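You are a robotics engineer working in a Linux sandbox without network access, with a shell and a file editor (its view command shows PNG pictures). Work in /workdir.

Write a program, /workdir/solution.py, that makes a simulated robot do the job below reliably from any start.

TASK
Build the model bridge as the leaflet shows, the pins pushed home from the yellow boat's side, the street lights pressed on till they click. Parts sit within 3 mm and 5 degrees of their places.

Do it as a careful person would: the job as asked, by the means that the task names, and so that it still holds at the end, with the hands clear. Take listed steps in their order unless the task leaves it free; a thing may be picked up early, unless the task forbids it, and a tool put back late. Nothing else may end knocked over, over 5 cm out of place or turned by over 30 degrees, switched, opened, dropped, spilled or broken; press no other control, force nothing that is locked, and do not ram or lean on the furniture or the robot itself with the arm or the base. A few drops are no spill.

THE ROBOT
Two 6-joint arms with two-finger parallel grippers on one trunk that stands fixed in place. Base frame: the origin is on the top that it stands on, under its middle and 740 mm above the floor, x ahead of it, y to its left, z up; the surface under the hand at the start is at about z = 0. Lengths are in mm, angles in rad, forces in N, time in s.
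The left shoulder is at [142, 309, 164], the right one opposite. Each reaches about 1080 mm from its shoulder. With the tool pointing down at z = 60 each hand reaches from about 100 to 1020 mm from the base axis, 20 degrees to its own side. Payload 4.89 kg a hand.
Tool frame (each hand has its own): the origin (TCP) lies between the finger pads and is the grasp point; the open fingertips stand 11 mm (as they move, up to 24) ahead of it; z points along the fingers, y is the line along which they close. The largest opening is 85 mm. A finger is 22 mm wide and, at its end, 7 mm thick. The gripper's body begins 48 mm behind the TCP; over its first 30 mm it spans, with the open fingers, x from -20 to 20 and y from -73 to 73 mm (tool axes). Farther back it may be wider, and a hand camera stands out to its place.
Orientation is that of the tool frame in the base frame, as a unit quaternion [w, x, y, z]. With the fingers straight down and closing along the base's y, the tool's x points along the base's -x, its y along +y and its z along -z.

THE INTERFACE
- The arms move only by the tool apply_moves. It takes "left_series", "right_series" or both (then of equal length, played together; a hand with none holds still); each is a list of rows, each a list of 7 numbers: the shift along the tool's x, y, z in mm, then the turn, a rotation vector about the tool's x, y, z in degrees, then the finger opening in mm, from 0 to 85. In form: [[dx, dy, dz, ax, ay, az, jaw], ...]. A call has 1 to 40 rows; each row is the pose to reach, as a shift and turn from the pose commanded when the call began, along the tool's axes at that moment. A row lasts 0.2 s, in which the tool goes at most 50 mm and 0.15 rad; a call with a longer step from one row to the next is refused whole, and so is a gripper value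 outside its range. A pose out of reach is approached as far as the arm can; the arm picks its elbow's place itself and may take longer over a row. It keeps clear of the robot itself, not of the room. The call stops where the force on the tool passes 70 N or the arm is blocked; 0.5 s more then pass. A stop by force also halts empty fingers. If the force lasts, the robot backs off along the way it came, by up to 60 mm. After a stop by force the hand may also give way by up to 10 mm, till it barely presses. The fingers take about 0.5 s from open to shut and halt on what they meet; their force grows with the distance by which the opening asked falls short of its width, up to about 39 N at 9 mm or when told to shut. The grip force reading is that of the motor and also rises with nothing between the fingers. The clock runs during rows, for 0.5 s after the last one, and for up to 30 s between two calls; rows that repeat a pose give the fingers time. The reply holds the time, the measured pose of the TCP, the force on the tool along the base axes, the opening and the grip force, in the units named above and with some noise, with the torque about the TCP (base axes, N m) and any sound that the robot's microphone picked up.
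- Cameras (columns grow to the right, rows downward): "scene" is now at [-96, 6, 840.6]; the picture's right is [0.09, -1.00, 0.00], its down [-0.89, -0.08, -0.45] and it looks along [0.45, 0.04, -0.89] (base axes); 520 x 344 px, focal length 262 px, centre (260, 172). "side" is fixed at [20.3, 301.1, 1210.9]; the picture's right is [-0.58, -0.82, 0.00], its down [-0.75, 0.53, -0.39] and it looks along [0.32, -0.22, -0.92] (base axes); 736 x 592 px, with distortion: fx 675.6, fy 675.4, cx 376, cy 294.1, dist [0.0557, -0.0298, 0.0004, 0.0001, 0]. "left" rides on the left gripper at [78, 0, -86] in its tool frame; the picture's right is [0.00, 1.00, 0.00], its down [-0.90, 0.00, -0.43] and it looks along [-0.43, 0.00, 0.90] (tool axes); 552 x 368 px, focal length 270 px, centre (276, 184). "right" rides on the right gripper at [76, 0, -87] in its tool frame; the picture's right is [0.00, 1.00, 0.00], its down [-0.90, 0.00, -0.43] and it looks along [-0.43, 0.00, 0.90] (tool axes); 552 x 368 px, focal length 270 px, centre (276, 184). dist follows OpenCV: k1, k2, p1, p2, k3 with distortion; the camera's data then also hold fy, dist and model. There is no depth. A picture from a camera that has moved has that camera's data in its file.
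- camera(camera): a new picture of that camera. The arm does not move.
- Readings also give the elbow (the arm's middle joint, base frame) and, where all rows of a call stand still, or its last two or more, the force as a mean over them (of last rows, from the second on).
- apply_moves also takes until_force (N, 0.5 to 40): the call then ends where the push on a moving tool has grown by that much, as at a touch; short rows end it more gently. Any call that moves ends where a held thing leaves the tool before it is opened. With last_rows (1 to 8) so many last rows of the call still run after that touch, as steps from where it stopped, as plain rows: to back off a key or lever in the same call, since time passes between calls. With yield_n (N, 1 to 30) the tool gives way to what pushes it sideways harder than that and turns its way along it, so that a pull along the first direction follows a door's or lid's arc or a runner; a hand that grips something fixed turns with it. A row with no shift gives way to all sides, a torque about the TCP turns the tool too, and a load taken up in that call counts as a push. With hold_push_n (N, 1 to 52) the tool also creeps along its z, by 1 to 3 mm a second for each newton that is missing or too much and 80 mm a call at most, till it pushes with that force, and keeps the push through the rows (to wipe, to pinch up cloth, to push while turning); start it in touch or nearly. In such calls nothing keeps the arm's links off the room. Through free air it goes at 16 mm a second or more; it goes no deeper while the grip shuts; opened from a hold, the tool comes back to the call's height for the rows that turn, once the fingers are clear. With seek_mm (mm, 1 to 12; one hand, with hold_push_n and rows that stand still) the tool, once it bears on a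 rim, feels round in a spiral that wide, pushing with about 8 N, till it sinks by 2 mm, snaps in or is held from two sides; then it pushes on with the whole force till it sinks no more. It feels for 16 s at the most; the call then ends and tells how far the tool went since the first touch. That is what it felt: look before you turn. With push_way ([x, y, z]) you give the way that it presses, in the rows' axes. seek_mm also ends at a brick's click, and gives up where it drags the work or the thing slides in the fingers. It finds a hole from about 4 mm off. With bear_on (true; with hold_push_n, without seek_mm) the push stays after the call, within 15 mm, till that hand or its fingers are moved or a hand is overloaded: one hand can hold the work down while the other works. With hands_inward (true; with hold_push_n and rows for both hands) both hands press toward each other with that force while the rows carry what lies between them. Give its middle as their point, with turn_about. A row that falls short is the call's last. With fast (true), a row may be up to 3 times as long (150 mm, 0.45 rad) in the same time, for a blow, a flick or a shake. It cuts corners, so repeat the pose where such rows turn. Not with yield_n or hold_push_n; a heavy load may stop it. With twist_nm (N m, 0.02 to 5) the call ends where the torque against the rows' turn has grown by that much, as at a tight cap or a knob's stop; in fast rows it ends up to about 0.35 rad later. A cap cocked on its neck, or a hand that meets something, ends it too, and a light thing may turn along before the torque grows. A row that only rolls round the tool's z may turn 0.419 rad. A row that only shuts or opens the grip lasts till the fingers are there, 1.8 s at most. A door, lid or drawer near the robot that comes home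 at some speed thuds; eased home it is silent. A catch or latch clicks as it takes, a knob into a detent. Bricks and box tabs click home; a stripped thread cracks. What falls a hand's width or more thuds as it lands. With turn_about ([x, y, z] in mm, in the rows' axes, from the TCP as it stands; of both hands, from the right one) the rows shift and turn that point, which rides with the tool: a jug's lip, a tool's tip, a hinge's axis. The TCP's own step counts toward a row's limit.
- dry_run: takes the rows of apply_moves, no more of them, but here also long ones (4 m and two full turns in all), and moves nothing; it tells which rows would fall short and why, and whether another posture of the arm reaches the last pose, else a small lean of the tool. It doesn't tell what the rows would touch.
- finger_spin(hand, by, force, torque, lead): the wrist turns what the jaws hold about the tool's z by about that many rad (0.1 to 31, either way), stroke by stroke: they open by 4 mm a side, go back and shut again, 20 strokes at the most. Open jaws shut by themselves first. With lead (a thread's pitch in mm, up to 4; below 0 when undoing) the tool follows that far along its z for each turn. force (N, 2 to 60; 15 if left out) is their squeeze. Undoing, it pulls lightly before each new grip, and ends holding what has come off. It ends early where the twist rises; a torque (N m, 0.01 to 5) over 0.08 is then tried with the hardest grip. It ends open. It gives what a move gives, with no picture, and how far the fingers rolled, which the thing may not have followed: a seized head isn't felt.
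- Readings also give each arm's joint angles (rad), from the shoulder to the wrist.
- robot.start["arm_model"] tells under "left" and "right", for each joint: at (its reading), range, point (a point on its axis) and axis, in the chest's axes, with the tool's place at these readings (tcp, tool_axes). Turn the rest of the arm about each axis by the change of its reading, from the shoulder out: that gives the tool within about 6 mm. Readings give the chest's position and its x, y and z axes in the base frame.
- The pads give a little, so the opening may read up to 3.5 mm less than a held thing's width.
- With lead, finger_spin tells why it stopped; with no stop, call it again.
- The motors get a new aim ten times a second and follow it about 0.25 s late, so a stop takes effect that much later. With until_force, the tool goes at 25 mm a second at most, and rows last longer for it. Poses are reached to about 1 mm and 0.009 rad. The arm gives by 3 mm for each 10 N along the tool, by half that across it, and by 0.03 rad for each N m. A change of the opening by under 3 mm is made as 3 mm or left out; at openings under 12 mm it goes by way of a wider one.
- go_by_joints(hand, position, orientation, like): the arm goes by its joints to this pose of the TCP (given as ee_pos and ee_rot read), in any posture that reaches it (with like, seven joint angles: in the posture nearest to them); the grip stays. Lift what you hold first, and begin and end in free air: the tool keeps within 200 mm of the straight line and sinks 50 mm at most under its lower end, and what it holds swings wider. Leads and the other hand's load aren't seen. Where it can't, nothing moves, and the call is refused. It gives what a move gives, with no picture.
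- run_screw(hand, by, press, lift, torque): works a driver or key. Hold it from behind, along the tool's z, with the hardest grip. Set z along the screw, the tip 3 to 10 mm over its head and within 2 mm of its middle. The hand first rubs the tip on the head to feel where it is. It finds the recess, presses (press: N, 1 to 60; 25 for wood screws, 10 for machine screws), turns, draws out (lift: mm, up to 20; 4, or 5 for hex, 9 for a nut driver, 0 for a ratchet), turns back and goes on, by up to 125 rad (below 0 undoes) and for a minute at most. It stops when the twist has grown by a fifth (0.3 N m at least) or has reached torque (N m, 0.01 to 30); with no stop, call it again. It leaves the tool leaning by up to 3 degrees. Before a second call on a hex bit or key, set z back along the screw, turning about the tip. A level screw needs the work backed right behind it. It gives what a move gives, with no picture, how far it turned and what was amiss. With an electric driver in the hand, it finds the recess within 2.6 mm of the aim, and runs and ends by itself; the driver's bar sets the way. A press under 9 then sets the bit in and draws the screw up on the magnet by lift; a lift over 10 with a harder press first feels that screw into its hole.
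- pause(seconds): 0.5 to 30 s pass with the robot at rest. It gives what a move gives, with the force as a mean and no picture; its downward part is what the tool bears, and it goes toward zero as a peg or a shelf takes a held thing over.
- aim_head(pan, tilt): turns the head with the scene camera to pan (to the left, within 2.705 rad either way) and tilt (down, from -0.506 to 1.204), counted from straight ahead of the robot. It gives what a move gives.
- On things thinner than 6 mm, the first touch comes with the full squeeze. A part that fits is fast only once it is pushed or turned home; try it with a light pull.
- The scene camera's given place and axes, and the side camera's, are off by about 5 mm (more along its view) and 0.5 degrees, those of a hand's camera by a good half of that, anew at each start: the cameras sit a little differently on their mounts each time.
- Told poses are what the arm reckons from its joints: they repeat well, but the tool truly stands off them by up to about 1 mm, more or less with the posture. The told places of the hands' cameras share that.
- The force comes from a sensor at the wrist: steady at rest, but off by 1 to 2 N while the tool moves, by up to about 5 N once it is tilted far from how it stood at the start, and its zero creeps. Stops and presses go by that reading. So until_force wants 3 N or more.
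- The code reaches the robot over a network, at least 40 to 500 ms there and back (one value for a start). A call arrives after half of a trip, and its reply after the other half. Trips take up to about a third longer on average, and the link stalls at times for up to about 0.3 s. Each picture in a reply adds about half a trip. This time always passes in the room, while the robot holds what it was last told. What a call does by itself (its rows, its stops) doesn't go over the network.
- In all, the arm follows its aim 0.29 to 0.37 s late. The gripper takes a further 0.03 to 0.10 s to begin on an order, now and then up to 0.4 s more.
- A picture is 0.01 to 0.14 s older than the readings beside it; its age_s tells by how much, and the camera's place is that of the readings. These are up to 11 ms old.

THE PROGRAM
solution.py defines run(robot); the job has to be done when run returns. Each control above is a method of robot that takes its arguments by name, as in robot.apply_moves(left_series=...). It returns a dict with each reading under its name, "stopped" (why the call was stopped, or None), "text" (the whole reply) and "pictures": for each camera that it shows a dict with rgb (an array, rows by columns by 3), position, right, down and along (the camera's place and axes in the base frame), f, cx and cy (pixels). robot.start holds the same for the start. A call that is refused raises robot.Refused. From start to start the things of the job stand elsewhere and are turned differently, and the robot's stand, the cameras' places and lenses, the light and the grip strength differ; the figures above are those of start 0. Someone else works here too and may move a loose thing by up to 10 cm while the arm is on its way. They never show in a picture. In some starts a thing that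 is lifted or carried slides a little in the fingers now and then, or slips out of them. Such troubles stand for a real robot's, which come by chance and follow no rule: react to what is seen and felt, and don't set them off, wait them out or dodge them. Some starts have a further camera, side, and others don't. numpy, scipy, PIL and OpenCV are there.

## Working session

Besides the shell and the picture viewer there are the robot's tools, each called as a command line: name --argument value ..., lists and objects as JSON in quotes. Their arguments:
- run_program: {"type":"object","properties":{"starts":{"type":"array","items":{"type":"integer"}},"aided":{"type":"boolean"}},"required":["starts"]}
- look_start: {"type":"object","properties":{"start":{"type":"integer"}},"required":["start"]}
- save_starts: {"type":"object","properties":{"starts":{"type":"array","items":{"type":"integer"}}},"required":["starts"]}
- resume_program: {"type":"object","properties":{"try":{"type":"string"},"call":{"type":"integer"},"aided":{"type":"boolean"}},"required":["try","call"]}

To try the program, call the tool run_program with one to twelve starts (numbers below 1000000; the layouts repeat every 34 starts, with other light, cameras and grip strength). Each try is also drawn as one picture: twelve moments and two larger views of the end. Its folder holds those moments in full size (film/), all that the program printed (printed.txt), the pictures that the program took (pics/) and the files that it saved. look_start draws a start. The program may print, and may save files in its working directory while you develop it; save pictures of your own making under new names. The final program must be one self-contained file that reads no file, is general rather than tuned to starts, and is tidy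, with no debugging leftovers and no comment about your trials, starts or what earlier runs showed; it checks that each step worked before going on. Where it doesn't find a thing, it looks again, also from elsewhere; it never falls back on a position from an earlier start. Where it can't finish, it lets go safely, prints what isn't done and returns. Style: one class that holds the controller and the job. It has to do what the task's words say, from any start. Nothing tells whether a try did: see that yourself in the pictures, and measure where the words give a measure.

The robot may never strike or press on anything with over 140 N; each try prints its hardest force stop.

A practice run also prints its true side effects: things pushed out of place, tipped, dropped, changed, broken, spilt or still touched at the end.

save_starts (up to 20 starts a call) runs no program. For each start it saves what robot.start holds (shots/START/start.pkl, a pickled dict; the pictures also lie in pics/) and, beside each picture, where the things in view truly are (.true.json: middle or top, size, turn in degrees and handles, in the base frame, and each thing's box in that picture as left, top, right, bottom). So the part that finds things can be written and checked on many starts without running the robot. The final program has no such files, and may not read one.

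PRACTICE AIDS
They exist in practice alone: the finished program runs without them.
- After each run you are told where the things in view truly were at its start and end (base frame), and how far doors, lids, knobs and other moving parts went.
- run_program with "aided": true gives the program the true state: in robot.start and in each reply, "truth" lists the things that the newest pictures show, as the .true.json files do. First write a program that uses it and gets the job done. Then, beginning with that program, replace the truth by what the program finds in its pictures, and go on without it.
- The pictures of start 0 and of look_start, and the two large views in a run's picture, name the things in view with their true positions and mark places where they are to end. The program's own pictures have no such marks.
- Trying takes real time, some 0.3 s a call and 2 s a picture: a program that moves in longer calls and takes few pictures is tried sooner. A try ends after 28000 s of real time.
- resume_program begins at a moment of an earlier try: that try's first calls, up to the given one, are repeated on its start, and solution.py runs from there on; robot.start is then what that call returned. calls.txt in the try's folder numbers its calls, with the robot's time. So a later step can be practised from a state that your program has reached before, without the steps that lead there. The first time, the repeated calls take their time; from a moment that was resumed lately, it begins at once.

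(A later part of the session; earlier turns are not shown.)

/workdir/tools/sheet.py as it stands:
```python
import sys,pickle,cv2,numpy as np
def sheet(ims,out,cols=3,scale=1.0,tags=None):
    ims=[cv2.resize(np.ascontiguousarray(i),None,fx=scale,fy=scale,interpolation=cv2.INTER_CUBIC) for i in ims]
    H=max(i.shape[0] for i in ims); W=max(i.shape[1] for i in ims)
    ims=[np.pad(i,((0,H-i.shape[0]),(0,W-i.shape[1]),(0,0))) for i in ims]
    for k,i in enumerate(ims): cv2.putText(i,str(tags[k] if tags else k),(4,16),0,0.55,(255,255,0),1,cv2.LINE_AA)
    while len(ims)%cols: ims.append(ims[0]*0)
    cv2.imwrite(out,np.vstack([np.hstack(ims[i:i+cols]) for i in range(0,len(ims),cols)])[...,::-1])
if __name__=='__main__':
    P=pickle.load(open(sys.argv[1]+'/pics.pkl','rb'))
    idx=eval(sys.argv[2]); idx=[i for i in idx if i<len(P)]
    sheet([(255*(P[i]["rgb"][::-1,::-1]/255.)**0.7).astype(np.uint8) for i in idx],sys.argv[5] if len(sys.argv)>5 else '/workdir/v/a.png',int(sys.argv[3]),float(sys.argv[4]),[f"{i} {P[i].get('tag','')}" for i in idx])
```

```bash
cd /workdir; cat src/a_geometry.py src/b_shapes.py
```

```text
"""Builds the model bridge of the leaflet with two arms.

The hand cameras are calibrated on the printed base plate. Things are found by their colour and
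measured by fitting their edges. Grasps and paths are planned against a model of the scene, parts
are seated by feel, and each one is checked by sight before the next is begun.

Lengths are in mm. Poses are 4 x 4 matrices. The plate's frame lies on the table under its middle,
with x pointing away from the yellow boat and y along the road.
"""
import itertools
from functools import lru_cache
from types import SimpleNamespace as Record

import cv2
import numpy as np
from scipy.spatial import ConvexHull
from scipy.spatial.transform import Rotation

X, Y, Z = np.eye(3)


# ---------------------------------------------------------------------------------------- geometry

def pose(x=0.0, y=0.0, z=0.0, rx=0.0, ry=0.0, rz=0.0):
    """A turn about x, y and z (degrees, in this order), followed by a shift."""
    result = np.eye(4)
    if rx or ry or rz:
        result[:3, :3] = Rotation.from_euler("xyz", [rx, ry, rz], degrees=True).as_matrix()
    result[:3, 3] = x, y, z
    return result


def twist(change):
    """The pose for a shift and a rotation vector (rad), given as six numbers."""
    result = pose(*change[:3])
    result[:3, :3] = cv2.Rodrigues(np.asarray(change[3:6], float))[0]
    return result


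def inverse(frame):
    result = np.eye(4)
    result[:3, :3] = frame[:3, :3].T
    result[:3, 3] = -frame[:3, 3] @ frame[:3, :3]
    return result


def carry(frame, points):
    return np.asarray(points) @ frame[:3, :3].T + frame[:3, 3]


def unit(vectors):
    return vectors / (np.linalg.norm(vectors, axis=-1, keepdims=True) + 1e-12)


def turn_of(frame):
    return Rotation.from_matrix(frame[..., :3, :3]).as_rotvec()


def box(xs, ys, zs):
    return np.array(list(itertools.product(xs, ys, zs)), float)


def prism(profile, axis, ends):
    return np.array([np.insert(np.array(corner, float), axis, end) for corner in profile for end in ends])


def circle(radius, a=0.0, b=0.0, sides=16):
    angles = (np.arange(sides) + 0.5) * 2 * np.pi / sides
    return np.c_[a + radius * np.cos(angles), b + radius * np.sin(angles)]


def turned(axis, *rings):
    """The corners of a turned piece, from rings given as (place along the axis, radius)."""
    return np.vstack([prism(circle(radius * 1.005), axis, [at]) for at, radius in rings])


def bar(start, end, width):
    side = unit(np.subtract(end, start))[::-1] * [width / 2, -width / 2]
    return [start + side, start - side, end - side, end + side]


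def stroke(profile, axis, at, facing=1, closed=False):
    """Lines drawn on a face, as (start, end, the face's normal)."""
    points = prism(profile, axis, [at])
    ends = np.roll(points, -1, axis=0) if closed else points[1:]
    return [(a, b, np.eye(3)[axis] * facing) for a, b in zip(points, ends)]


def make_shape(pieces, lines=(), spacing=3.0):
    """A shape made of convex pieces, each (colour, corners), with samples of its edges and skin."""
    planes, edges, skin, colours = [], [], [], []
    chance = np.random.default_rng(0)

    def sample_edge(a, b, normals, widths, sharp):
        count = max(1, round(np.linalg.norm(b - a) / spacing))
        for share in (np.arange(count) + 0.5) / count:
            edges.append([*(a + share * (b - a)), *unit(b - a), *normals[0], *normals[1], *widths, sharp])

    for colour, corners in pieces:
        hull = ConvexHull(corners)
        planes.append(np.unique(hull.equations.round(5) + 0.0, axis=0))
        for face, triangle in enumerate(hull.simplices):
            a, b, c = corners[triangle]
            count = int(np.linalg.norm(np.cross(b - a, c - a)) / (8 * spacing ** 2) + chance.random())
            skin += [[*point, *hull.equations[face, :3]] for point in chance.dirichlet([1] * 3, count) @ [a, b, c]]
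            colours += [colour] * count
            for opposite, other in enumerate(hull.neighbors[face]):
                pair = hull.equations[[face, other]]
                bend = pair[0, :3] @ pair[1, :3]
                if other > face and bend < 0.9999:
                    a, b = corners[np.delete(triangle, opposite)]
                    away = np.linalg.norm(np.cross(corners - a, unit(b - a)), axis=1)
                    widths = [away[abs(corners @ plane[:3] + plane[3]) < 1e-3].max() for plane in pair]
                    sample_edge(a, b, pair[:, :3], widths, bend < 0.8)
    for a, b, normal in lines:
        sample_edge(a, b, [normal, normal], [20, 20], True)

    corners = np.vstack([piece for _, piece in pieces])
    middle = (corners.min(0) + corners.max(0)) / 2
    shape = Record(pieces=pieces, corners=corners, middle=middle, planes=np.vstack(planes).astype(np.float32),
                   firsts=np.cumsum([0] + [len(group) for group in planes[:-1]]),
                   radius=np.linalg.norm(corners - middle, axis=1).max())
    edges, skin = np.array(edges), np.array(skin)
    across = 0.3 * (edges[:, 6:9] - edges[:, 9:12])
    seam = np.minimum(distance_to(shape, edges[:, :3] + across), distance_to(shape, edges[:, :3] - across)) < -0.05
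    outside = distance_to(shape, skin[:, :3] + 0.3 * skin[:, 3:]) > 0
    shape.edges, shape.skin, shape.colours = edges[~seam], skin[outside], np.array(colours)[outside]
    return shape


def distance_to(shape, points):
    """A lower bound of each point's distance from a shape, in the shape's frame; negative inside."""
    heights = shape.planes[:, :3] @ np.asarray(points, np.float32).T + shape.planes[:, 3:]
    return np.min([group.max(0) for group in np.split(heights, shape.firsts[1:])], axis=0)


def blocked_by(shape, eye, points, swell):
    """Which sight lines from an eye to points pass through a shape that is swollen by some mm."""
    normals, offsets = shape.planes[:, :3], shape.planes[:, 3:] - np.float32(swell)
    near = normals @ np.asarray(eye, np.float32)[:, None] + offsets
    far = normals @ np.asarray(points, np.float32).T + offsets
    crossing = np.abs(near) / np.maximum(np.sign(near) * (near - far), 1e-6)
    enter, leave = np.where(near > 0, crossing, 0), np.where(near > 0, 1, np.minimum(crossing, 1))
    groups = zip(np.split(enter, shape.firsts[1:]), np.split(leave, shape.firsts[1:]))
    return np.any([a.max(0) < b.min(0) for a, b in groups], axis=0)


# ----------------------------------------------------------------------------------------- the kit

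PLATE_TOP = 16.0
SIDES = (-1, 1)


def plate_shape():
    top = PLATE_TOP
    pieces = [("print", box((-75, 75), (-222, 222), (0, top)))]
    for a, b in itertools.product(SIDES, SIDES):
        pieces.append(("", box((a * 26, a * 32), (b * 125, b * 213), (top, top + 5))))
        pieces += [("", turned(2, (top, 4), (top + 12, 4)) + (a * x, b * y, 0)) for x, y in ((16, 95), (56, 172))]
    pieces += [("", box((-31, 31), (b * 213, b * 218), (top, top + 3))) for b in SIDES]
    print_lines = [
        [(73.7, 220), (73.7, 119)], [(73.7, 104), (73.7, -100)], [(73.7, -115), (73.7, -220)],
        [(-73.7, 220), (-73.7, 115)], [(-73.7, 100), (-73.7, 45)], [(-73.7, -45), (-73.7, -104)],
        [(-73.7, -119), (-73.7, -220)],
        [(73, 118.3), (0, 127), (-73, 114)], [(73, 105), (0, 114), (-73, 101)],
        [(73, -114), (0, -127), (-73, -118.3)], [(73, -101), (0, -114), (-73, -105)],
        [(-57, 22.2), (-57, 48.5), (-70.5, 35), (-70.5, -31), (-57, -48.5), (-57, -18), (-46.5, -18),
         (-46.5, 22.2), (-57, 22.2)]]
    shape = make_shape(pieces, [line for path in print_lines for line in stroke(path, 2, top)], spacing=4.0)
    shape.edges = shape.edges[(shape.edges[:, 6:9] == shape.edges[:, 9:12]).all(1)]
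    return shape


def pier_shape():
    cheek = np.array([(34.2, 26), (47, 26), (47, 48), (36.4, 48), (34.2, 45.5)])
    pieces = [("grey", box((-47, 47), (-16, 16), (0, 26))), ("", turned(2, (26, 4), (37, 4), (38, 3)))]
    pieces += [("grey", prism(cheek * (side, 1), 1, (-16, 16))) for side in SIDES]
    return make_shape(pieces)


def deck_shape():
    holes = [line for side in SIDES for line in stroke(circle(5, 0, side * 95), 2, 18, closed=True)]
    return make_shape([("black", box((-25, 25), (-111, 111), (0, 18)))], holes)


def truss_shape():
    spans = [((-124, 124), (5, 25)), ((-78, 78), (0, 5)), ((-88, 88), (73, 83))]
    pieces, holes = [], []
    for s in SIDES:
        spans += [((s * 112, s * 124), (0, 5)), ((s * 7.5, s * 60.5), (83, 88)), ((s * 75.5, s * 88), (83, 88))]
        joints = np.array([(118, 22), (80, 76), (40, 22), (0, 76)]) * (s, 1)
        pieces += [("red", prism(bar(a, b, 8), 0, (-4, 4))) for a, b in zip(joints, joints[1:])]
        holes += [line for y in (-46, 0, 46) for line in stroke(circle(5, y, 14), 0, s * 4, s, closed=True)]
    return make_shape(pieces + [("red", box((-4, 4), ys, zs)) for ys, zs in spans], holes, spacing=4.0)


def pin_shape():
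    return make_shape([("yellow", turned(0, (-20, 9), (0, 9))), ("", turned(0, (0, 4), (70, 4), (73, 2.5)))],
                      spacing=2.0)


def brace_shape():
    feet = [("white", box(xs, (-7, 7), (0, 5))) for xs in ((-45, -34.5), (-24.8, 24.8), (34.5, 45))]
    return make_shape(feet + [("white", box((-45, 45), (-7, 7), (5, 18)))], spacing=2.5)


def ramp_shape():
    return make_shape([("black", prism([(-50, 0), (50, 0), (50, 3), (-50, 44)], 0, (-25, 25)))])


def light_shape():
    return make_shape([("green", turned(2, (0, 10), (16, 10), (23, 3.2))), ("green", turned(2, (23, 3.2), (69, 3.2))),
                       ("", turned(2, (69, 6.3), (80, 7.5))), ("green", turned(2, (80, 9.3), (88, 1)))], spacing=2.0)


def leaflet_shape():
    return make_shape([("white", prism([(0, 0), (3, 0), (150, 258), (147, 258)], 1, (-210, 210))),
                       ("", prism([(3, 0), (170, 0), (110, 190)], 1, (-190, 190)))], spacing=12.0)


def rack_shape():
    return make_shape([("", box((-50, 50), (side * 50, side * 72), (0, 24))) for side in SIDES], spacing=5.0)


def cradle_shape():
    lands = [("", box((-30, 30), ys, (9, 14))) for ys in ((-65, -51), (-41, -5), (5, 41), (51, 65))]
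    return make_shape(lands + [("", box((-30, 30), (-65, 65), (0, 9)))])


def fingertip(gap):
    """How far the fingertips stand ahead of the TCP at an opening."""
    return np.sqrt(57.5 ** 2 - (gap / 2 - 5.6) ** 2) - 33.1


@lru_cache(maxsize=None)
def gripper_shape(gap):
    half, tip = gap / 2, fingertip(gap)
    knuckle = np.array([57 + 0.085 * gap, -64 - 0.27 * gap])
    pieces = [("", prism([(-22, -48), (22, -48), (42, -83), (38, -105), (-38, -105), (-42, -83)], 0, (-13, 13))),
              ("", turned(2, (-160, 38), (-100, 38))), ("", box((-58, -30), (-17, 17), (-122, -83)))]
    for side in SIDES:
        flip = np.array([side, 1])
        joint, heel = np.array([half + 7.5, tip - 44.5]), np.array([half + 24, tip - 50])
        pieces += [("pad", box((-11, 11), (side * half, side * (half + 7)), (tip - 37.5, tip))),
                   ("", box((-7.5, 7.5), (side * (half + 7), side * (half + 13.5)), (tip - 38, tip - 6))),
                   ("", box((-13.5, 13.5), (side * (half + 1.5), side * (half + 15)), (tip - 52, tip - 37.5))),
                   ("", prism(bar(joint * flip, np.array([13.2, -80]) * flip, 12), 0, (-18.5, 18.5))),
                   ("", prism(bar(joint * flip, heel * flip, 13), 0, (-7, 7))),
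                   ("", prism(np.vstack([circle(7.5, *end * flip, 8) for end in (heel, knuckle)]), 0, (-11, 11)))]
    return make_shape(pieces, spacing=6.0)
```

```bash
cd /workdir; cat src/d_sight.py tools/off.py tools/kin.py
```

```text
    # ------------------------------------------------------------------------------------- sight

    def eye(self, view):
        """Where the camera of a view truly stood."""
        return view.told @ self.mount_error[view.hand]

    @staticmethod
    def pixels(view, points):
        """Columns and rows of points that are given in the camera's frame."""
        return view.f * points[..., :2] / np.maximum(points[..., 2:], 1.0) + view.centre

    def in_sight(self, view, points, apart_from=()):
        """Which points lie in the picture and are not hidden by the robot or by a known thing."""
        eye = self.eye(view)
        spots = self.pixels(view, carry(inverse(eye), points))
        seen = ((spots > 3) & (spots < np.array(view.rgb.shape[1::-1]) - 4)).all(1)
        origin = eye[:3, 3]
        lengths = np.linalg.norm(points - origin, axis=1)
        rays = (points - origin) / lengths[:, None]

        def passes(centre, radius):
            along = rays @ (centre - origin)
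            nearest = np.clip(along, 0, lengths)
            return seen & (np.sum((centre - origin) ** 2) - 2 * nearest * along + nearest ** 2 < radius ** 2)

        for ball in view.balls:
            seen &= ~passes(ball[:3], ball[3] + 4)
        solids = [(gripper_shape(round(view.gap)), view.tool)]
        solids += [(thing.shape, self.pose_in(view, thing)) for thing in self.known(apart_from)]
        for shape, frame in solids:
            near = np.flatnonzero(passes(carry(frame, shape.middle), shape.radius + 2))
            if len(near):
                back = inverse(frame)
                seen[near[blocked_by(shape, carry(back, origin), carry(back, points[near] - 4 * rays[near]), 1.0)]] = False
        return seen

    @staticmethod
    def pose_in(view, thing):
        return view.tool @ inverse(thing.grasp) if thing.hand == view.hand else thing.pose

    def outline(self, view, thing, frame):
        """The samples of a thing's edges that a view should show if the thing had this pose."""
        shape, edges = thing.shape, thing.shape.edges
        eye = carry(inverse(frame), self.eye(view)[:3, 3])
        rays = eye - edges[:, :3]
        scale = view.f / np.sum(rays ** 2, axis=1)
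        first = np.sum(rays * edges[:, 6:9], axis=1) * edges[:, 12] * scale
        second = np.sum(rays * edges[:, 9:12], axis=1) * edges[:, 13] * scale
        edges = edges[(first * second < 0) | ((np.minimum(first, second) > 3.5) & (edges[:, 14] > 0))]
        edges = edges[~blocked_by(shape, eye, edges[:, :3], -0.15)]
        return edges[self.in_sight(view, carry(frame, edges[:, :3]), [thing]), :6]

    def find_edges(self, view, samples, frame, window):
        """Searches across each edge sample (posed in the camera's frame) for the picture's edge."""
        points = carry(frame, samples[:, :3])
        spots = self.pixels(view, points)
        along = unit(self.pixels(view, points + samples[:, 3:] @ frame[:3, :3].T * 0.1) - spots)
        across = along[:, ::-1] * (-1, 1)
        steps = np.arange(-2 * window - 3, 2 * window + 4) / 2
        grid = spots[:, None] + steps[:, None] * across[:, None]
        profile = sum(cv2.remap(view.image, (grid + shift * along[:, None]).astype(np.float32), None, cv2.INTER_CUBIC,
                                borderMode=cv2.BORDER_REPLICATE) for shift in (-1.2, 0, 1.2)) / 3
        slope = np.linalg.norm(profile[:, 4:] + profile[:, 3:-1] - profile[:, 1:-3] - profile[:, :-4], axis=2) / 3
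        before, here, after, steps = slope[:, :-2], slope[:, 1:-1], slope[:, 2:], steps[3:-3]
        merit = np.where((here >= before) & (here > after) & (here > 3), here * np.exp(-1.5 * (steps / window) ** 2), 0)
        best = np.arange(len(merit)), merit.argmax(1)
        bend = np.minimum(before[best] - 2 * here[best] + after[best], -1e-6)
        offset = steps[best[1]] + np.clip(0.25 * (before[best] - after[best]) / bend, -0.25, 0.25)
        weight = np.where(merit[best] > 0, np.minimum(here[best] / 12, 1) ** 2, 0)
        return Record(spots=spots + offset[:, None] * across, across=across, offset=offset, weight=weight)

    def fit(self, sights, poses_for, spreads, windows):
        """Finds the small changes that lay the edge samples of sights, each (view, samples), onto the
        pictures' edges. poses_for(changes) gives each sight's pose in its camera's frame."""
        spreads = np.asarray(spreads, float)
        state = np.zeros(len(spreads))
        used = [index for index, (_, samples) in enumerate(sights) if len(samples) > 3]
        for window in windows:
            frames = poses_for(state * spreads)
            found = {index: self.find_edges(*sights[index], frames[index], window) for index in used}
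            for tolerance in (window / 2, window / 3, window / 4):
                frames = np.array(poses_for(state * spreads))
                rates = np.array([poses_for((state + 1e-3 * step) * spreads) for step in np.eye(len(state))])
                rates = (rates - frames)[:, :, :3].reshape(len(state), -1, 12) / 1e-3
                normal, pull = np.eye(len(state)), state.copy()
                for index, edge in found.items():
                    view, samples = sights[index]
                    points = carry(frames[index], samples[:, :3])
                    miss = np.sum((self.pixels(view, points) - edge.spots) * edge.across, axis=1)
                    gain = np.c_[edge.across, -np.sum(edge.across * points[:, :2], axis=1) / points[:, 2]]
                    gain *= view.f / points[:, 2:]
                    terms = gain[:, :, None] * np.c_[samples[:, :3], np.ones(len(samples))][:, None]
                    slopes = terms.reshape(-1, 12) @ rates[:, index].T
                    weight = edge.weight / (1 + (miss / tolerance) ** 2) ** 2
                    normal += slopes.T @ (slopes * weight[:, None])
                    pull += slopes.T @ (weight * miss)
                state -= np.linalg.solve(normal, pull)
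        return state * spreads

    def calibrate(self, views):
        """Fits the mounting errors of both hand cameras together with the plate's pose."""
        plate = self.plate
        for windows in ((10, 8, 6, 4, 3), (3, 2, 2)):
            def poses_for(change):
                mounts = {hand: twist(change[3 + 6 * index:]) for index, hand in enumerate(HANDS)}
                frame = plate.pose @ twist([*change[:2], 0, 0, 0, change[2]])
                return [inverse(pose(*slack) @ self.eye(view) @ mounts[view.hand]) @ frame
                        for view, slack in zip(views, change[15:].reshape(-1, 3))]

            sights = [(view, self.outline(view, plate, plate.pose)) for view in views]
            spreads = [10, 10, 0.05] + [3, 3, 4, 0.006, 0.006, 0.006] * 2 + [0.4] * 3 * len(views)
            change = self.fit(sights, poses_for, spreads, windows)
            plate.pose = plate.pose @ twist([*change[:2], 0, 0, 0, change[2]])
            for index, hand in enumerate(HANDS):
                self.mount_error[hand] = self.mount_error[hand] @ twist(change[3 + 6 * index:])

# offline harness on the early survey pictures
import sys,pickle,time; sys.path.insert(0,'/workdir/tools')
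src=open('/workdir/src/a_geometry.py').read()+open('/workdir/src/b_shapes.py').read()+"\nHANDS=('left','right')\nclass B:\n"+open('/workdir/src/d_sight.py').read()
exec(compile(src,'src','exec'))
from kin import ik
from sheet import sheet
np.set_printoptions(suppress=True,precision=2,linewidth=200)
SH={k:globals()[k+'_shape']() for k in 'plate pier deck truss pin brace ramp light leaflet rack cradle'.split()}
def balls(h,T):
    q=ik(h,T[:3,3],T[:3,:3]); s=1 if h=='right' else -1; Bp=np.array([60,-420*s,164.]); ph=s*q[0]; n=s*np.array([-np.sin(ph),np.cos(ph),0])
    return np.array([[60,y,z,70] for y in(-420,420) for z in (0,50,100,160)]+[[*(Bp+n*d),62] for d in (60,110,160)]+[[0,0,z,60] for z in (0,50,100)])
def true_thing(t):
    k=t['name'].split()[-1]; sh=SH[k]
    T=pose(*t['centre'],rz=t['yaw']+(-90 if k=='ramp' else 90),ry=t['tilt'] if k=='pin' else 0)@pose(*-sh.middle)
    return Record(kind=k,shape=sh,pose=T,hand=None)
def load(run,plate=None):
    P=pickle.load(open(run+'/pics.pkl','rb')); b=B(); b.mount_error={h:np.eye(4) for h in HANDS}; b.things=[]; V=[]
    b.known=lambda a=():[t for t in b.things if not any(t is x for x in a)]
    mounts={h:[] for h in HANDS}
    for p in P:
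        if p['hand'] not in HANDS: continue
        T=np.eye(4); T[:3,:3]=Rotation.from_matrix(np.stack([p['right'],p['down'],p['along']],1)).as_matrix(); T[:3,3]=p['position']
        W=np.eye(4); W[:3,3],W[:3,:3]=p['tcp']; mounts[p['hand']].append(inverse(W)@T)
        V.append(Record(hand=p['hand'],rgb=p['rgb'],image=p['rgb'].astype(np.float32),told=T,gap=p['gap'],f=p['f'],centre=np.array([p['cx'],p['cy']])-.5,balls=balls(p['hand'],W)))
    for v in V: v.tool=v.told@inverse(np.mean(mounts[v.hand],0))
    tr={}
    for p in P:
        for t in p.get('truth') or []: tr[t['name'],tuple(t['centre'])]=t
    b.true=[true_thing(t) for t in tr.values()]
    if plate:
        b.plate=Record(kind='plate',shape=SH['plate'],pose=pose(*plate),hand=None); b.things=[b.plate]; b.calibrate(V)
    return b,V
def draw(b,v,things,scale=2):
    im=cv2.resize((255*(v.rgb/255.)**0.7).astype(np.uint8),None,fx=scale,fy=scale,interpolation=cv2.INTER_CUBIC)
    for t in things:
        s=b.outline(v,t,t.pose)
        for u in b.pixels(v,carry(inverse(b.eye(v))@t.pose,s[:,:3])): cv2.circle(im,tuple((((u+.5)*scale-.5)*16).astype(int)),12,(0,255,255),-1,cv2.LINE_AA,4)
    return im[::-1,::-1]
RUNS={'runs/004_start0':(315,15),'runs/009_start0':(315,15),'runs/009_start25':(310,110),'runs/009_start31':(318,-82),'runs/009_start14':(318,18)}
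import numpy as np
def ik(h,p,R):
    s=1 if h=='right' else -1; B=np.array([60,-420*s,164.])
    z=R[:,2]; W=p-242*z-B; r=np.hypot(*W[:2])
    if r<140: return None
    ph=np.arctan2(W[1],W[0])-s*np.arcsin(134/r); e=np.array([np.cos(ph),np.sin(ph),0]); n=np.array([-e[1],e[0],0])
    w=np.cross(z,n); w/=np.linalg.norm(w); V=W-100*w; a,b=V@e,V[2]
    c=(a*a+b*b-425**2-392**2)/(2*425*392)
    if abs(c)>1: return None
    q3=np.arccos(c); q2=np.arctan2(a,b)-np.arctan2(392*np.sin(q3),425+392*c)
    q4=q2+q3-np.arctan2(-w[2],w@e); q5=np.arccos(s*z@n); q6=s*np.arctan2(np.cross(-w,R[:,0])@z,-w@R[:,0])
    return np.array([s*ph,q2,q3,q4,q5,q6])
```

```bash
cd /workdir; cat tools/exbase.py tools/sheet.py tools/truth.py tools/fitself.py; cat solution.py | tail -50; ls runs/007_start0 runs/009_start0
```

```text
import numpy as np, pickle, time, cv2
from scipy.spatial.transform import Rotation as Rot
def Rz(d): return Rot.from_euler('z',d,degrees=True).as_matrix()
def Ry(d): return Rot.from_euler('y',d,degrees=True).as_matrix()
def Rx(d): return Rot.from_euler('x',d,degrees=True).as_matrix()
DOWN=np.diag([-1.,1,-1])
def q2R(q): return Rot.from_quat([q[1],q[2],q[3],q[0]]).as_matrix()
class Ex:
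    def __init__(s,robot):
        s.r=robot; s.last=robot.start; s.cmd={}; s.jaw={}; s.pics=[]
        for h in ('left','right'):
            s.sync(h); s.jaw[h]=min(85,s.last[h+'_finger_gap'])
    def pose(s,h): return np.array(s.last[h+'_ee_pos'],float),q2R(s.last[h+'_ee_rot'])
    def sync(s,h): s.cmd[h]=s.pose(h)
    def move(s,h,p=None,R=None,jaw=None,step=40,hold=0,**kw):
        p0,R0=s.cmd[h]
        p=p0 if p is None else np.array(p,float); R=R0 if R is None else R
        if jaw is not None: s.jaw[h]=jaw
        d=R0.T@(p-p0); rv=Rot.from_matrix(R0.T@R).as_rotvec()
        n=int(max(1,np.ceil(np.linalg.norm(d)/step),np.ceil(np.linalg.norm(rv)/0.14)))
        rows=[[*map(float,d*i/n),*map(float,np.degrees(rv)*i/n),float(s.jaw[h])] for i in range(1,n+1)]
        rows+=[rows[-1]]*hold
        s.last=s.r.apply_moves(**{h+'_series':rows},**kw)
        s.cmd[h]=(p,R)
        if s.last['stopped'] or kw.get('hold_push_n'):
            s.sync(h)
        if 'out of reach' in s.last['text']: snd(s.last); s.sync(h)
        return s.last
    def show(s,h,tag=''):
        L=s.last; p,R=s.pose(h)
        print(tag,p,'err',np.round(p-s.cmd[h][0],1),'F',L[h+'_wrist_force'],'gap',L[h+'_finger_gap'],L[h+'_grip_force'],{k:v for k,v in L.items() if 'sound' in k or 'heard' in k})
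    def pic(s,h,tag=''):
        r=s.r.camera(camera=h); p=dict(r['pictures'][h]); p['tag']=tag
        if h in s.cmd: p['tcp']=s.pose(h); p['gap']=s.last[h+'_finger_gap']
        p['hand']=h; p['truth']=r.get('truth')
        s.pics.append(p); return r
    def lookat(s,h,X,dist,yaw,pitch,tag=''):
        """camera looks at X from dist; pitch = angle of view from vertical."""
        R=Rz(yaw)@Ry(-(pitch-25.5))@DOWN
        a=R@np.array([-0.4312,0,0.9022]); c=np.array(X)-a*dist
        p=c-R@np.array([77,0,-86.])
        return p,R
    def save(s): pickle.dump(s.pics,open('pics.pkl','wb'))
def tip(g): return -33+np.sqrt(57.5**2-(g/2-5.6)**2)
def settle(e,h,n=2):
    """nudge until the measured pose equals the wanted one"""
    e.move(h,hold=n)
def truth(e,name):
    print([ (t['centre'],t['yaw'],t['tilt']) for t in e.last.get('truth',[]) if name in t['name']])
def snd(r):
    L=[l.replace("the force on the tool changed by as much as was asked; the commanded pose now lies on the row's line, as far along as the tool got",'touch') for l in r['text'].split('\n') if not l.startswith(('left_','right_','chest','head','time_s','left joints','right joints'))]
    if L: print('   ',L)

np.set_printoptions(suppress=True)
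def pp(e,h,name,c,yaw,tilt,w,depth,c2,yaw2,ins,H=170,way=(0,0,-1),F=6,push=3,op=16):
    """c: point in the part which lies depth behind the fingertips"""
    R=Rz(yaw)@Ry(-tilt)@DOWN; t2=tilt
    if isinstance(yaw2,tuple): yaw2,t2=yaw2
    R2=Rz(yaw2)@Ry(-t2)@DOWN; way=np.array(way,float)
    p=np.array(c)-R[:,2]*(tip(w)-depth); p2=np.array(c2)-R2[:,2]*(tip(w)-depth)
    print('==',name,np.round(p2,1))
    e.move(h,[*p[:2],H],R,jaw=w+op); e.move(h,p,hold=3)
    e.move(h,jaw=0,hold=3); e.show(h,'grip'); p2=p2+R2@R.T@(e.pose(h)[0]-p)*[1,1,1]
    e.move(h,[*p[:2],H]); q=p2-way*ins
    e.move(h,[*q[:2],H],R2); e.move(h,q,hold=3); e.show(h,'above'); e.pic(h,name+' above')
    snd(e.move(h,p2+way*5,step=3,until_force=F)); print('   left',np.round(e.pose(h)[0]-p2,1))
    snd(e.move(h,e.cmd[h][0]+way*push,step=1,hold=2)); e.show(h,'push'); print('   left',np.round(e.pose(h)[0]-p2,1))
    e.move(h,e.cmd[h][0]-way*max(0,(e.cmd[h][0]-e.pose(h)[0])@way-0.5))
    snd(e.move(h,jaw=w+op,hold=2))
    if way[0]: e.move(h,e.cmd[h][0]-way*25)
    e.move(h,[*e.cmd[h][0][:2],H]); e.last=dict(e.last,truth=e.pic(h,name+' done')['truth']); truth(e,name)
import sys,pickle,cv2,numpy as np
def sheet(ims,out,cols=3,scale=1.0,tags=None):
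    ims=[cv2.resize(np.ascontiguousarray(i),None,fx=scale,fy=scale,interpolation=cv2.INTER_CUBIC) for i in ims]
    H=max(i.shape[0] for i in ims); W=max(i.shape[1] for i in ims)
    ims=[np.pad(i,((0,H-i.shape[0]),(0,W-i.shape[1]),(0,0))) for i in ims]
    for k,i in enumerate(ims): cv2.putText(i,str(tags[k] if tags else k),(4,16),0,0.55,(255,255,0),1,cv2.LINE_AA)
    while len(ims)%cols: ims.append(ims[0]*0)
    cv2.imwrite(out,np.vstack([np.hstack(ims[i:i+cols]) for i in range(0,len(ims),cols)])[...,::-1])
if __name__=='__main__':
    P=pickle.load(open(sys.argv[1]+'/pics.pkl','rb'))
    idx=eval(sys.argv[2]); idx=[i for i in idx if i<len(P)]
    sheet([(255*(P[i]["rgb"][::-1,::-1]/255.)**0.7).astype(np.uint8) for i in idx],sys.argv[5] if len(sys.argv)>5 else '/workdir/v/a.png',int(sys.argv[3]),float(sys.argv[4]),[f"{i} {P[i].get('tag','')}" for i in idx])
import json,glob,pickle
def things(s):
    out=[]
    for f in sorted(glob.glob(f'/workdir/shots/{s}/pics/*.true.json')):
        d=json.load(open(f))
        for t in d['things']:
            t=dict(t); t.pop('box',None)
            if t not in out: out.append(t)
    return out
import sys; sys.path.insert(0,'tools')
import pickle,re,collections,numpy as np
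from kin import ik
D=pickle.load(open('runs/008_start0/dry.pkl','rb'))
print(collections.Counter(re.sub(r'\d+','',re.search(r'\(row \d+: ([^;]*)',t).group(1)) if 'short' in t else t for w,t in D))
def segd(a,b):
    P=np.linspace(a[0],a[1],25); d=b[1]-b[0]; t=np.clip((P-b[0])@d/(d@d+1e-9),0,1)
    return np.linalg.norm(P-b[0]-t[:,None]*d,axis=1).min()-a[2]-b[2]
def caps(p,R):
    q=ik('left',p,R); s=-1; B=np.array([60,420,164.]); ph=s*q[0]; e=np.array([np.cos(ph),np.sin(ph),0]); n=s*np.array([-e[1],e[0],0]); Z=np.array([0,0,1.])
    u=np.sin(q[1])*e+np.cos(q[1])*Z; f=np.sin(q[1]+q[2])*e+np.cos(q[1]+q[2])*Z; E=B+425*u; V=E+392*f; W=p-242*R[:,2]; w=(W-V-134*n)/100; z=R[:,2]
    T=lambda *x:p+R@np.array(x,float)
    return dict(base=(B-164*Z,B+20*Z,60),sh=(B+38*n,B+158*n,60),up=(B+138*n,B+138*n+400*u,50),post=(0*Z,800*Z,20),foot=(0*Z,20*Z,45)),dict(fore=(E+7*n,V+7*n,38),w1=(V-13*n,V+127*n,40),w2=(W-120*w,W,40),w3=(W-20*z,W+100*z,40),grip=(T(0,0,-140),T(0,0,-100),38),cam=(T(83,0,-100),T(83,0,-100),18),box=(T(-43,0,-100),T(-43,0,-100),20),kn=(T(0,-62,-72),T(0,62,-72),8),fi=(T(0,-25,18),T(0,25,18),10),kn2=(T(0,-45,-28),T(0,45,-28),8))
rows=[]
for k,(way,t) in enumerate(D):
    m=re.search(r'\(row (\d+): ([^;]*); short by ([\d.]+)',t)
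    first=int(m.group(1))-1 if m else len(way)
    def ds(i):
        A,B=caps(*way[i]); d={(a,b):segd(B[b],A[a]) for a in A for b in B}
        for b in ('grip','cam','box','kn','kn2'): d['fore',b]=segd(B[b],B['fore'])
        return d
    if first>=1: rows.append((1,k,ds(first-1),first))
    if m and 'meet' in m.group(2): rows.append((0,k,ds(first),first))
keys=list(rows[0][2])
ok=np.array([[r[2][k] for k in keys] for r in rows if r[0]]); bad=np.array([[r[2][k] for k in keys] for r in rows if not r[0]])
lim=ok.min(0); slack=bad-lim
for j,k in enumerate(keys):
    b=bad[bad.argmin(1)==j,j]
    if lim[j]<60: print(k,'ok',np.sort(ok[:,j])[:5].round(),'bad n',len(b),np.sort(b)[::-1][:6].round())
        p=c-R@np.array([77,0,-86.])
        return p,R
    def save(s): pickle.dump(s.pics,open('pics.pkl','wb'))
def tip(g): return -33+np.sqrt(57.5**2-(g/2-5.6)**2)
def settle(e,h,n=2):
    """nudge until the measured pose equals the wanted one"""
    e.move(h,hold=n)
def truth(e,name):
    print([ (t['centre'],t['yaw'],t['tilt']) for t in e.last.get('truth',[]) if name in t['name']])
def snd(r):
    L=[l.replace("the force on the tool changed by as much as was asked; the commanded pose now lies on the row's line, as far along as the tool got",'touch') for l in r['text'].split('\n') if not l.startswith(('left_','right_','chest','head','time_s','left joints','right joints'))]
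    if L: print('   ',L)

np.set_printoptions(suppress=True)
def pp(e,h,name,c,yaw,tilt,w,depth,c2,yaw2,ins,H=170,way=(0,0,-1),F=6,push=3,op=16):
    """c: point in the part which lies depth behind the fingertips"""
    R=Rz(yaw)@Ry(-tilt)@DOWN; t2=tilt
    if isinstance(yaw2,tuple): yaw2,t2=yaw2
    R2=Rz(yaw2)@Ry(-t2)@DOWN; way=np.array(way,float)
    p=np.array(c)-R[:,2]*(tip(w)-depth); p2=np.array(c2)-R2[:,2]*(tip(w)-depth)
    print('==',name,np.round(p2,1))
    e.move(h,[*p[:2],H],R,jaw=w+op); e.move(h,p,hold=3)
    e.move(h,jaw=0,hold=3); e.show(h,'grip'); p2=p2+R2@R.T@(e.pose(h)[0]-p)*[1,1,1]
    e.move(h,[*p[:2],H]); q=p2-way*ins
    e.move(h,[*q[:2],H],R2); e.move(h,q,hold=3); e.show(h,'above'); e.pic(h,name+' above')
    snd(e.move(h,p2+way*5,step=3,until_force=F)); print('   left',np.round(e.pose(h)[0]-p2,1))
    snd(e.move(h,e.cmd[h][0]+way*push,step=1,hold=2)); e.show(h,'push'); print('   left',np.round(e.pose(h)[0]-p2,1))
    e.move(h,e.cmd[h][0]-way*max(0,(e.cmd[h][0]-e.pose(h)[0])@way-0.5))
    snd(e.move(h,jaw=w+op,hold=2))
    if way[0]: e.move(h,e.cmd[h][0]-way*25)
    e.move(h,[*e.cmd[h][0][:2],H]); e.last=dict(e.last,truth=e.pic(h,name+' done')['truth']); truth(e,name)
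def run(robot):
    e=Ex(robot)
    for h in ('left','right'):
        p=e.pose(h)[0]; e.move(h,[p[0],p[1],360]); e.sync(h)
    for h,s in (('left',1),('right',-1)):
        e.move(h,[430,560*s,360],Rz(20*s)@DOWN); e.sync(h); e.move(h,[230,770*s,360],Rz(70*s)@DOWN); e.sync(h)
    for h,s in (('left',1),('right',-1)):
        for x,y,z,yaw in ((300,640,300,-70),(520,450,320,0),(360,400,300,-130),(480,150,320,0),(330,170,240,-90),(250,0,240,0),(330,-100,240,90),(170,150,300,40)):
            e.move(h,[x,y*s,z],Rz(yaw*s)@DOWN,hold=3); e.sync(h); e.pic(h)
        e.move(h,[400,300*s,360],DOWN); e.sync(h); e.move(h,[430,560*s,360],Rz(20*s)@DOWN); e.sync(h); e.move(h,[230,770*s,360],Rz(70*s)@DOWN); e.sync(h)
    e.pic('scene')
    if abs(robot.start['left_ee_pos'][0]-435.4)<0.2:
        for pan in (-1.5,1.5):
            robot.aim_head(pan=pan,tilt=0.6); e.pic('scene')
        h='left'; e.move(h,[430,560,360],DOWN)
        for hold in (0,1,2,3,4,5,6,8,12):
            e.move(h,[400,300,300]); e.move(h,[300,100,200],hold=hold); e.show(h,hold)
    e.save()
    print(' '*2500)
runs/007_start0:
calls.txt
film
film.png
pics
pics.pkl
printed.txt
solution.py

runs/009_start0:
calls.txt
film
film.png
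pics
pics.pkl
printed.txt
solution.py
```

View /workdir/start0/pics/000_scene.png

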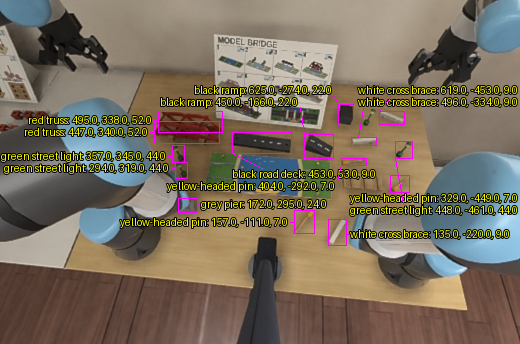

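View /workdir/start0/pics/000_side.png

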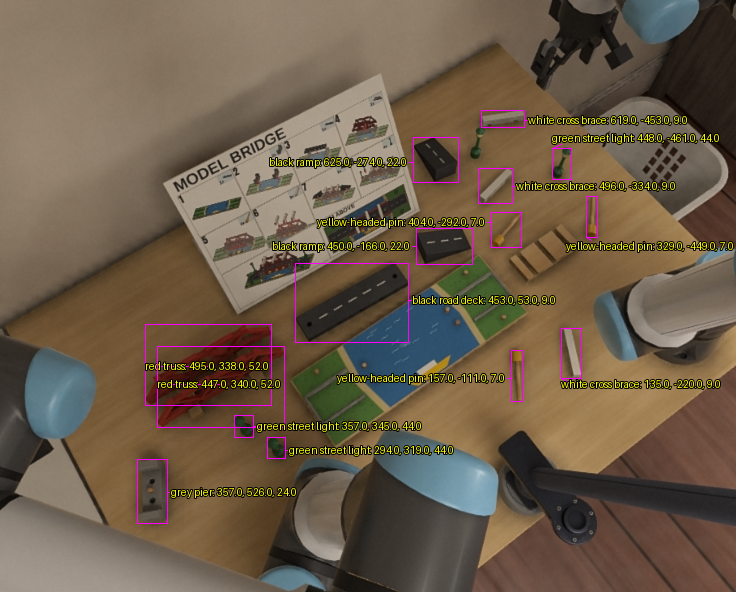

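```bash
cd /workdir; python tools/sheet.py runs/009_start25 "range(16)" 4 0.8 v/a.png; python tools/sheet.py runs/004_start0 "range(20)" 4 0.8 v/b.png
```

```text
(no output)
```

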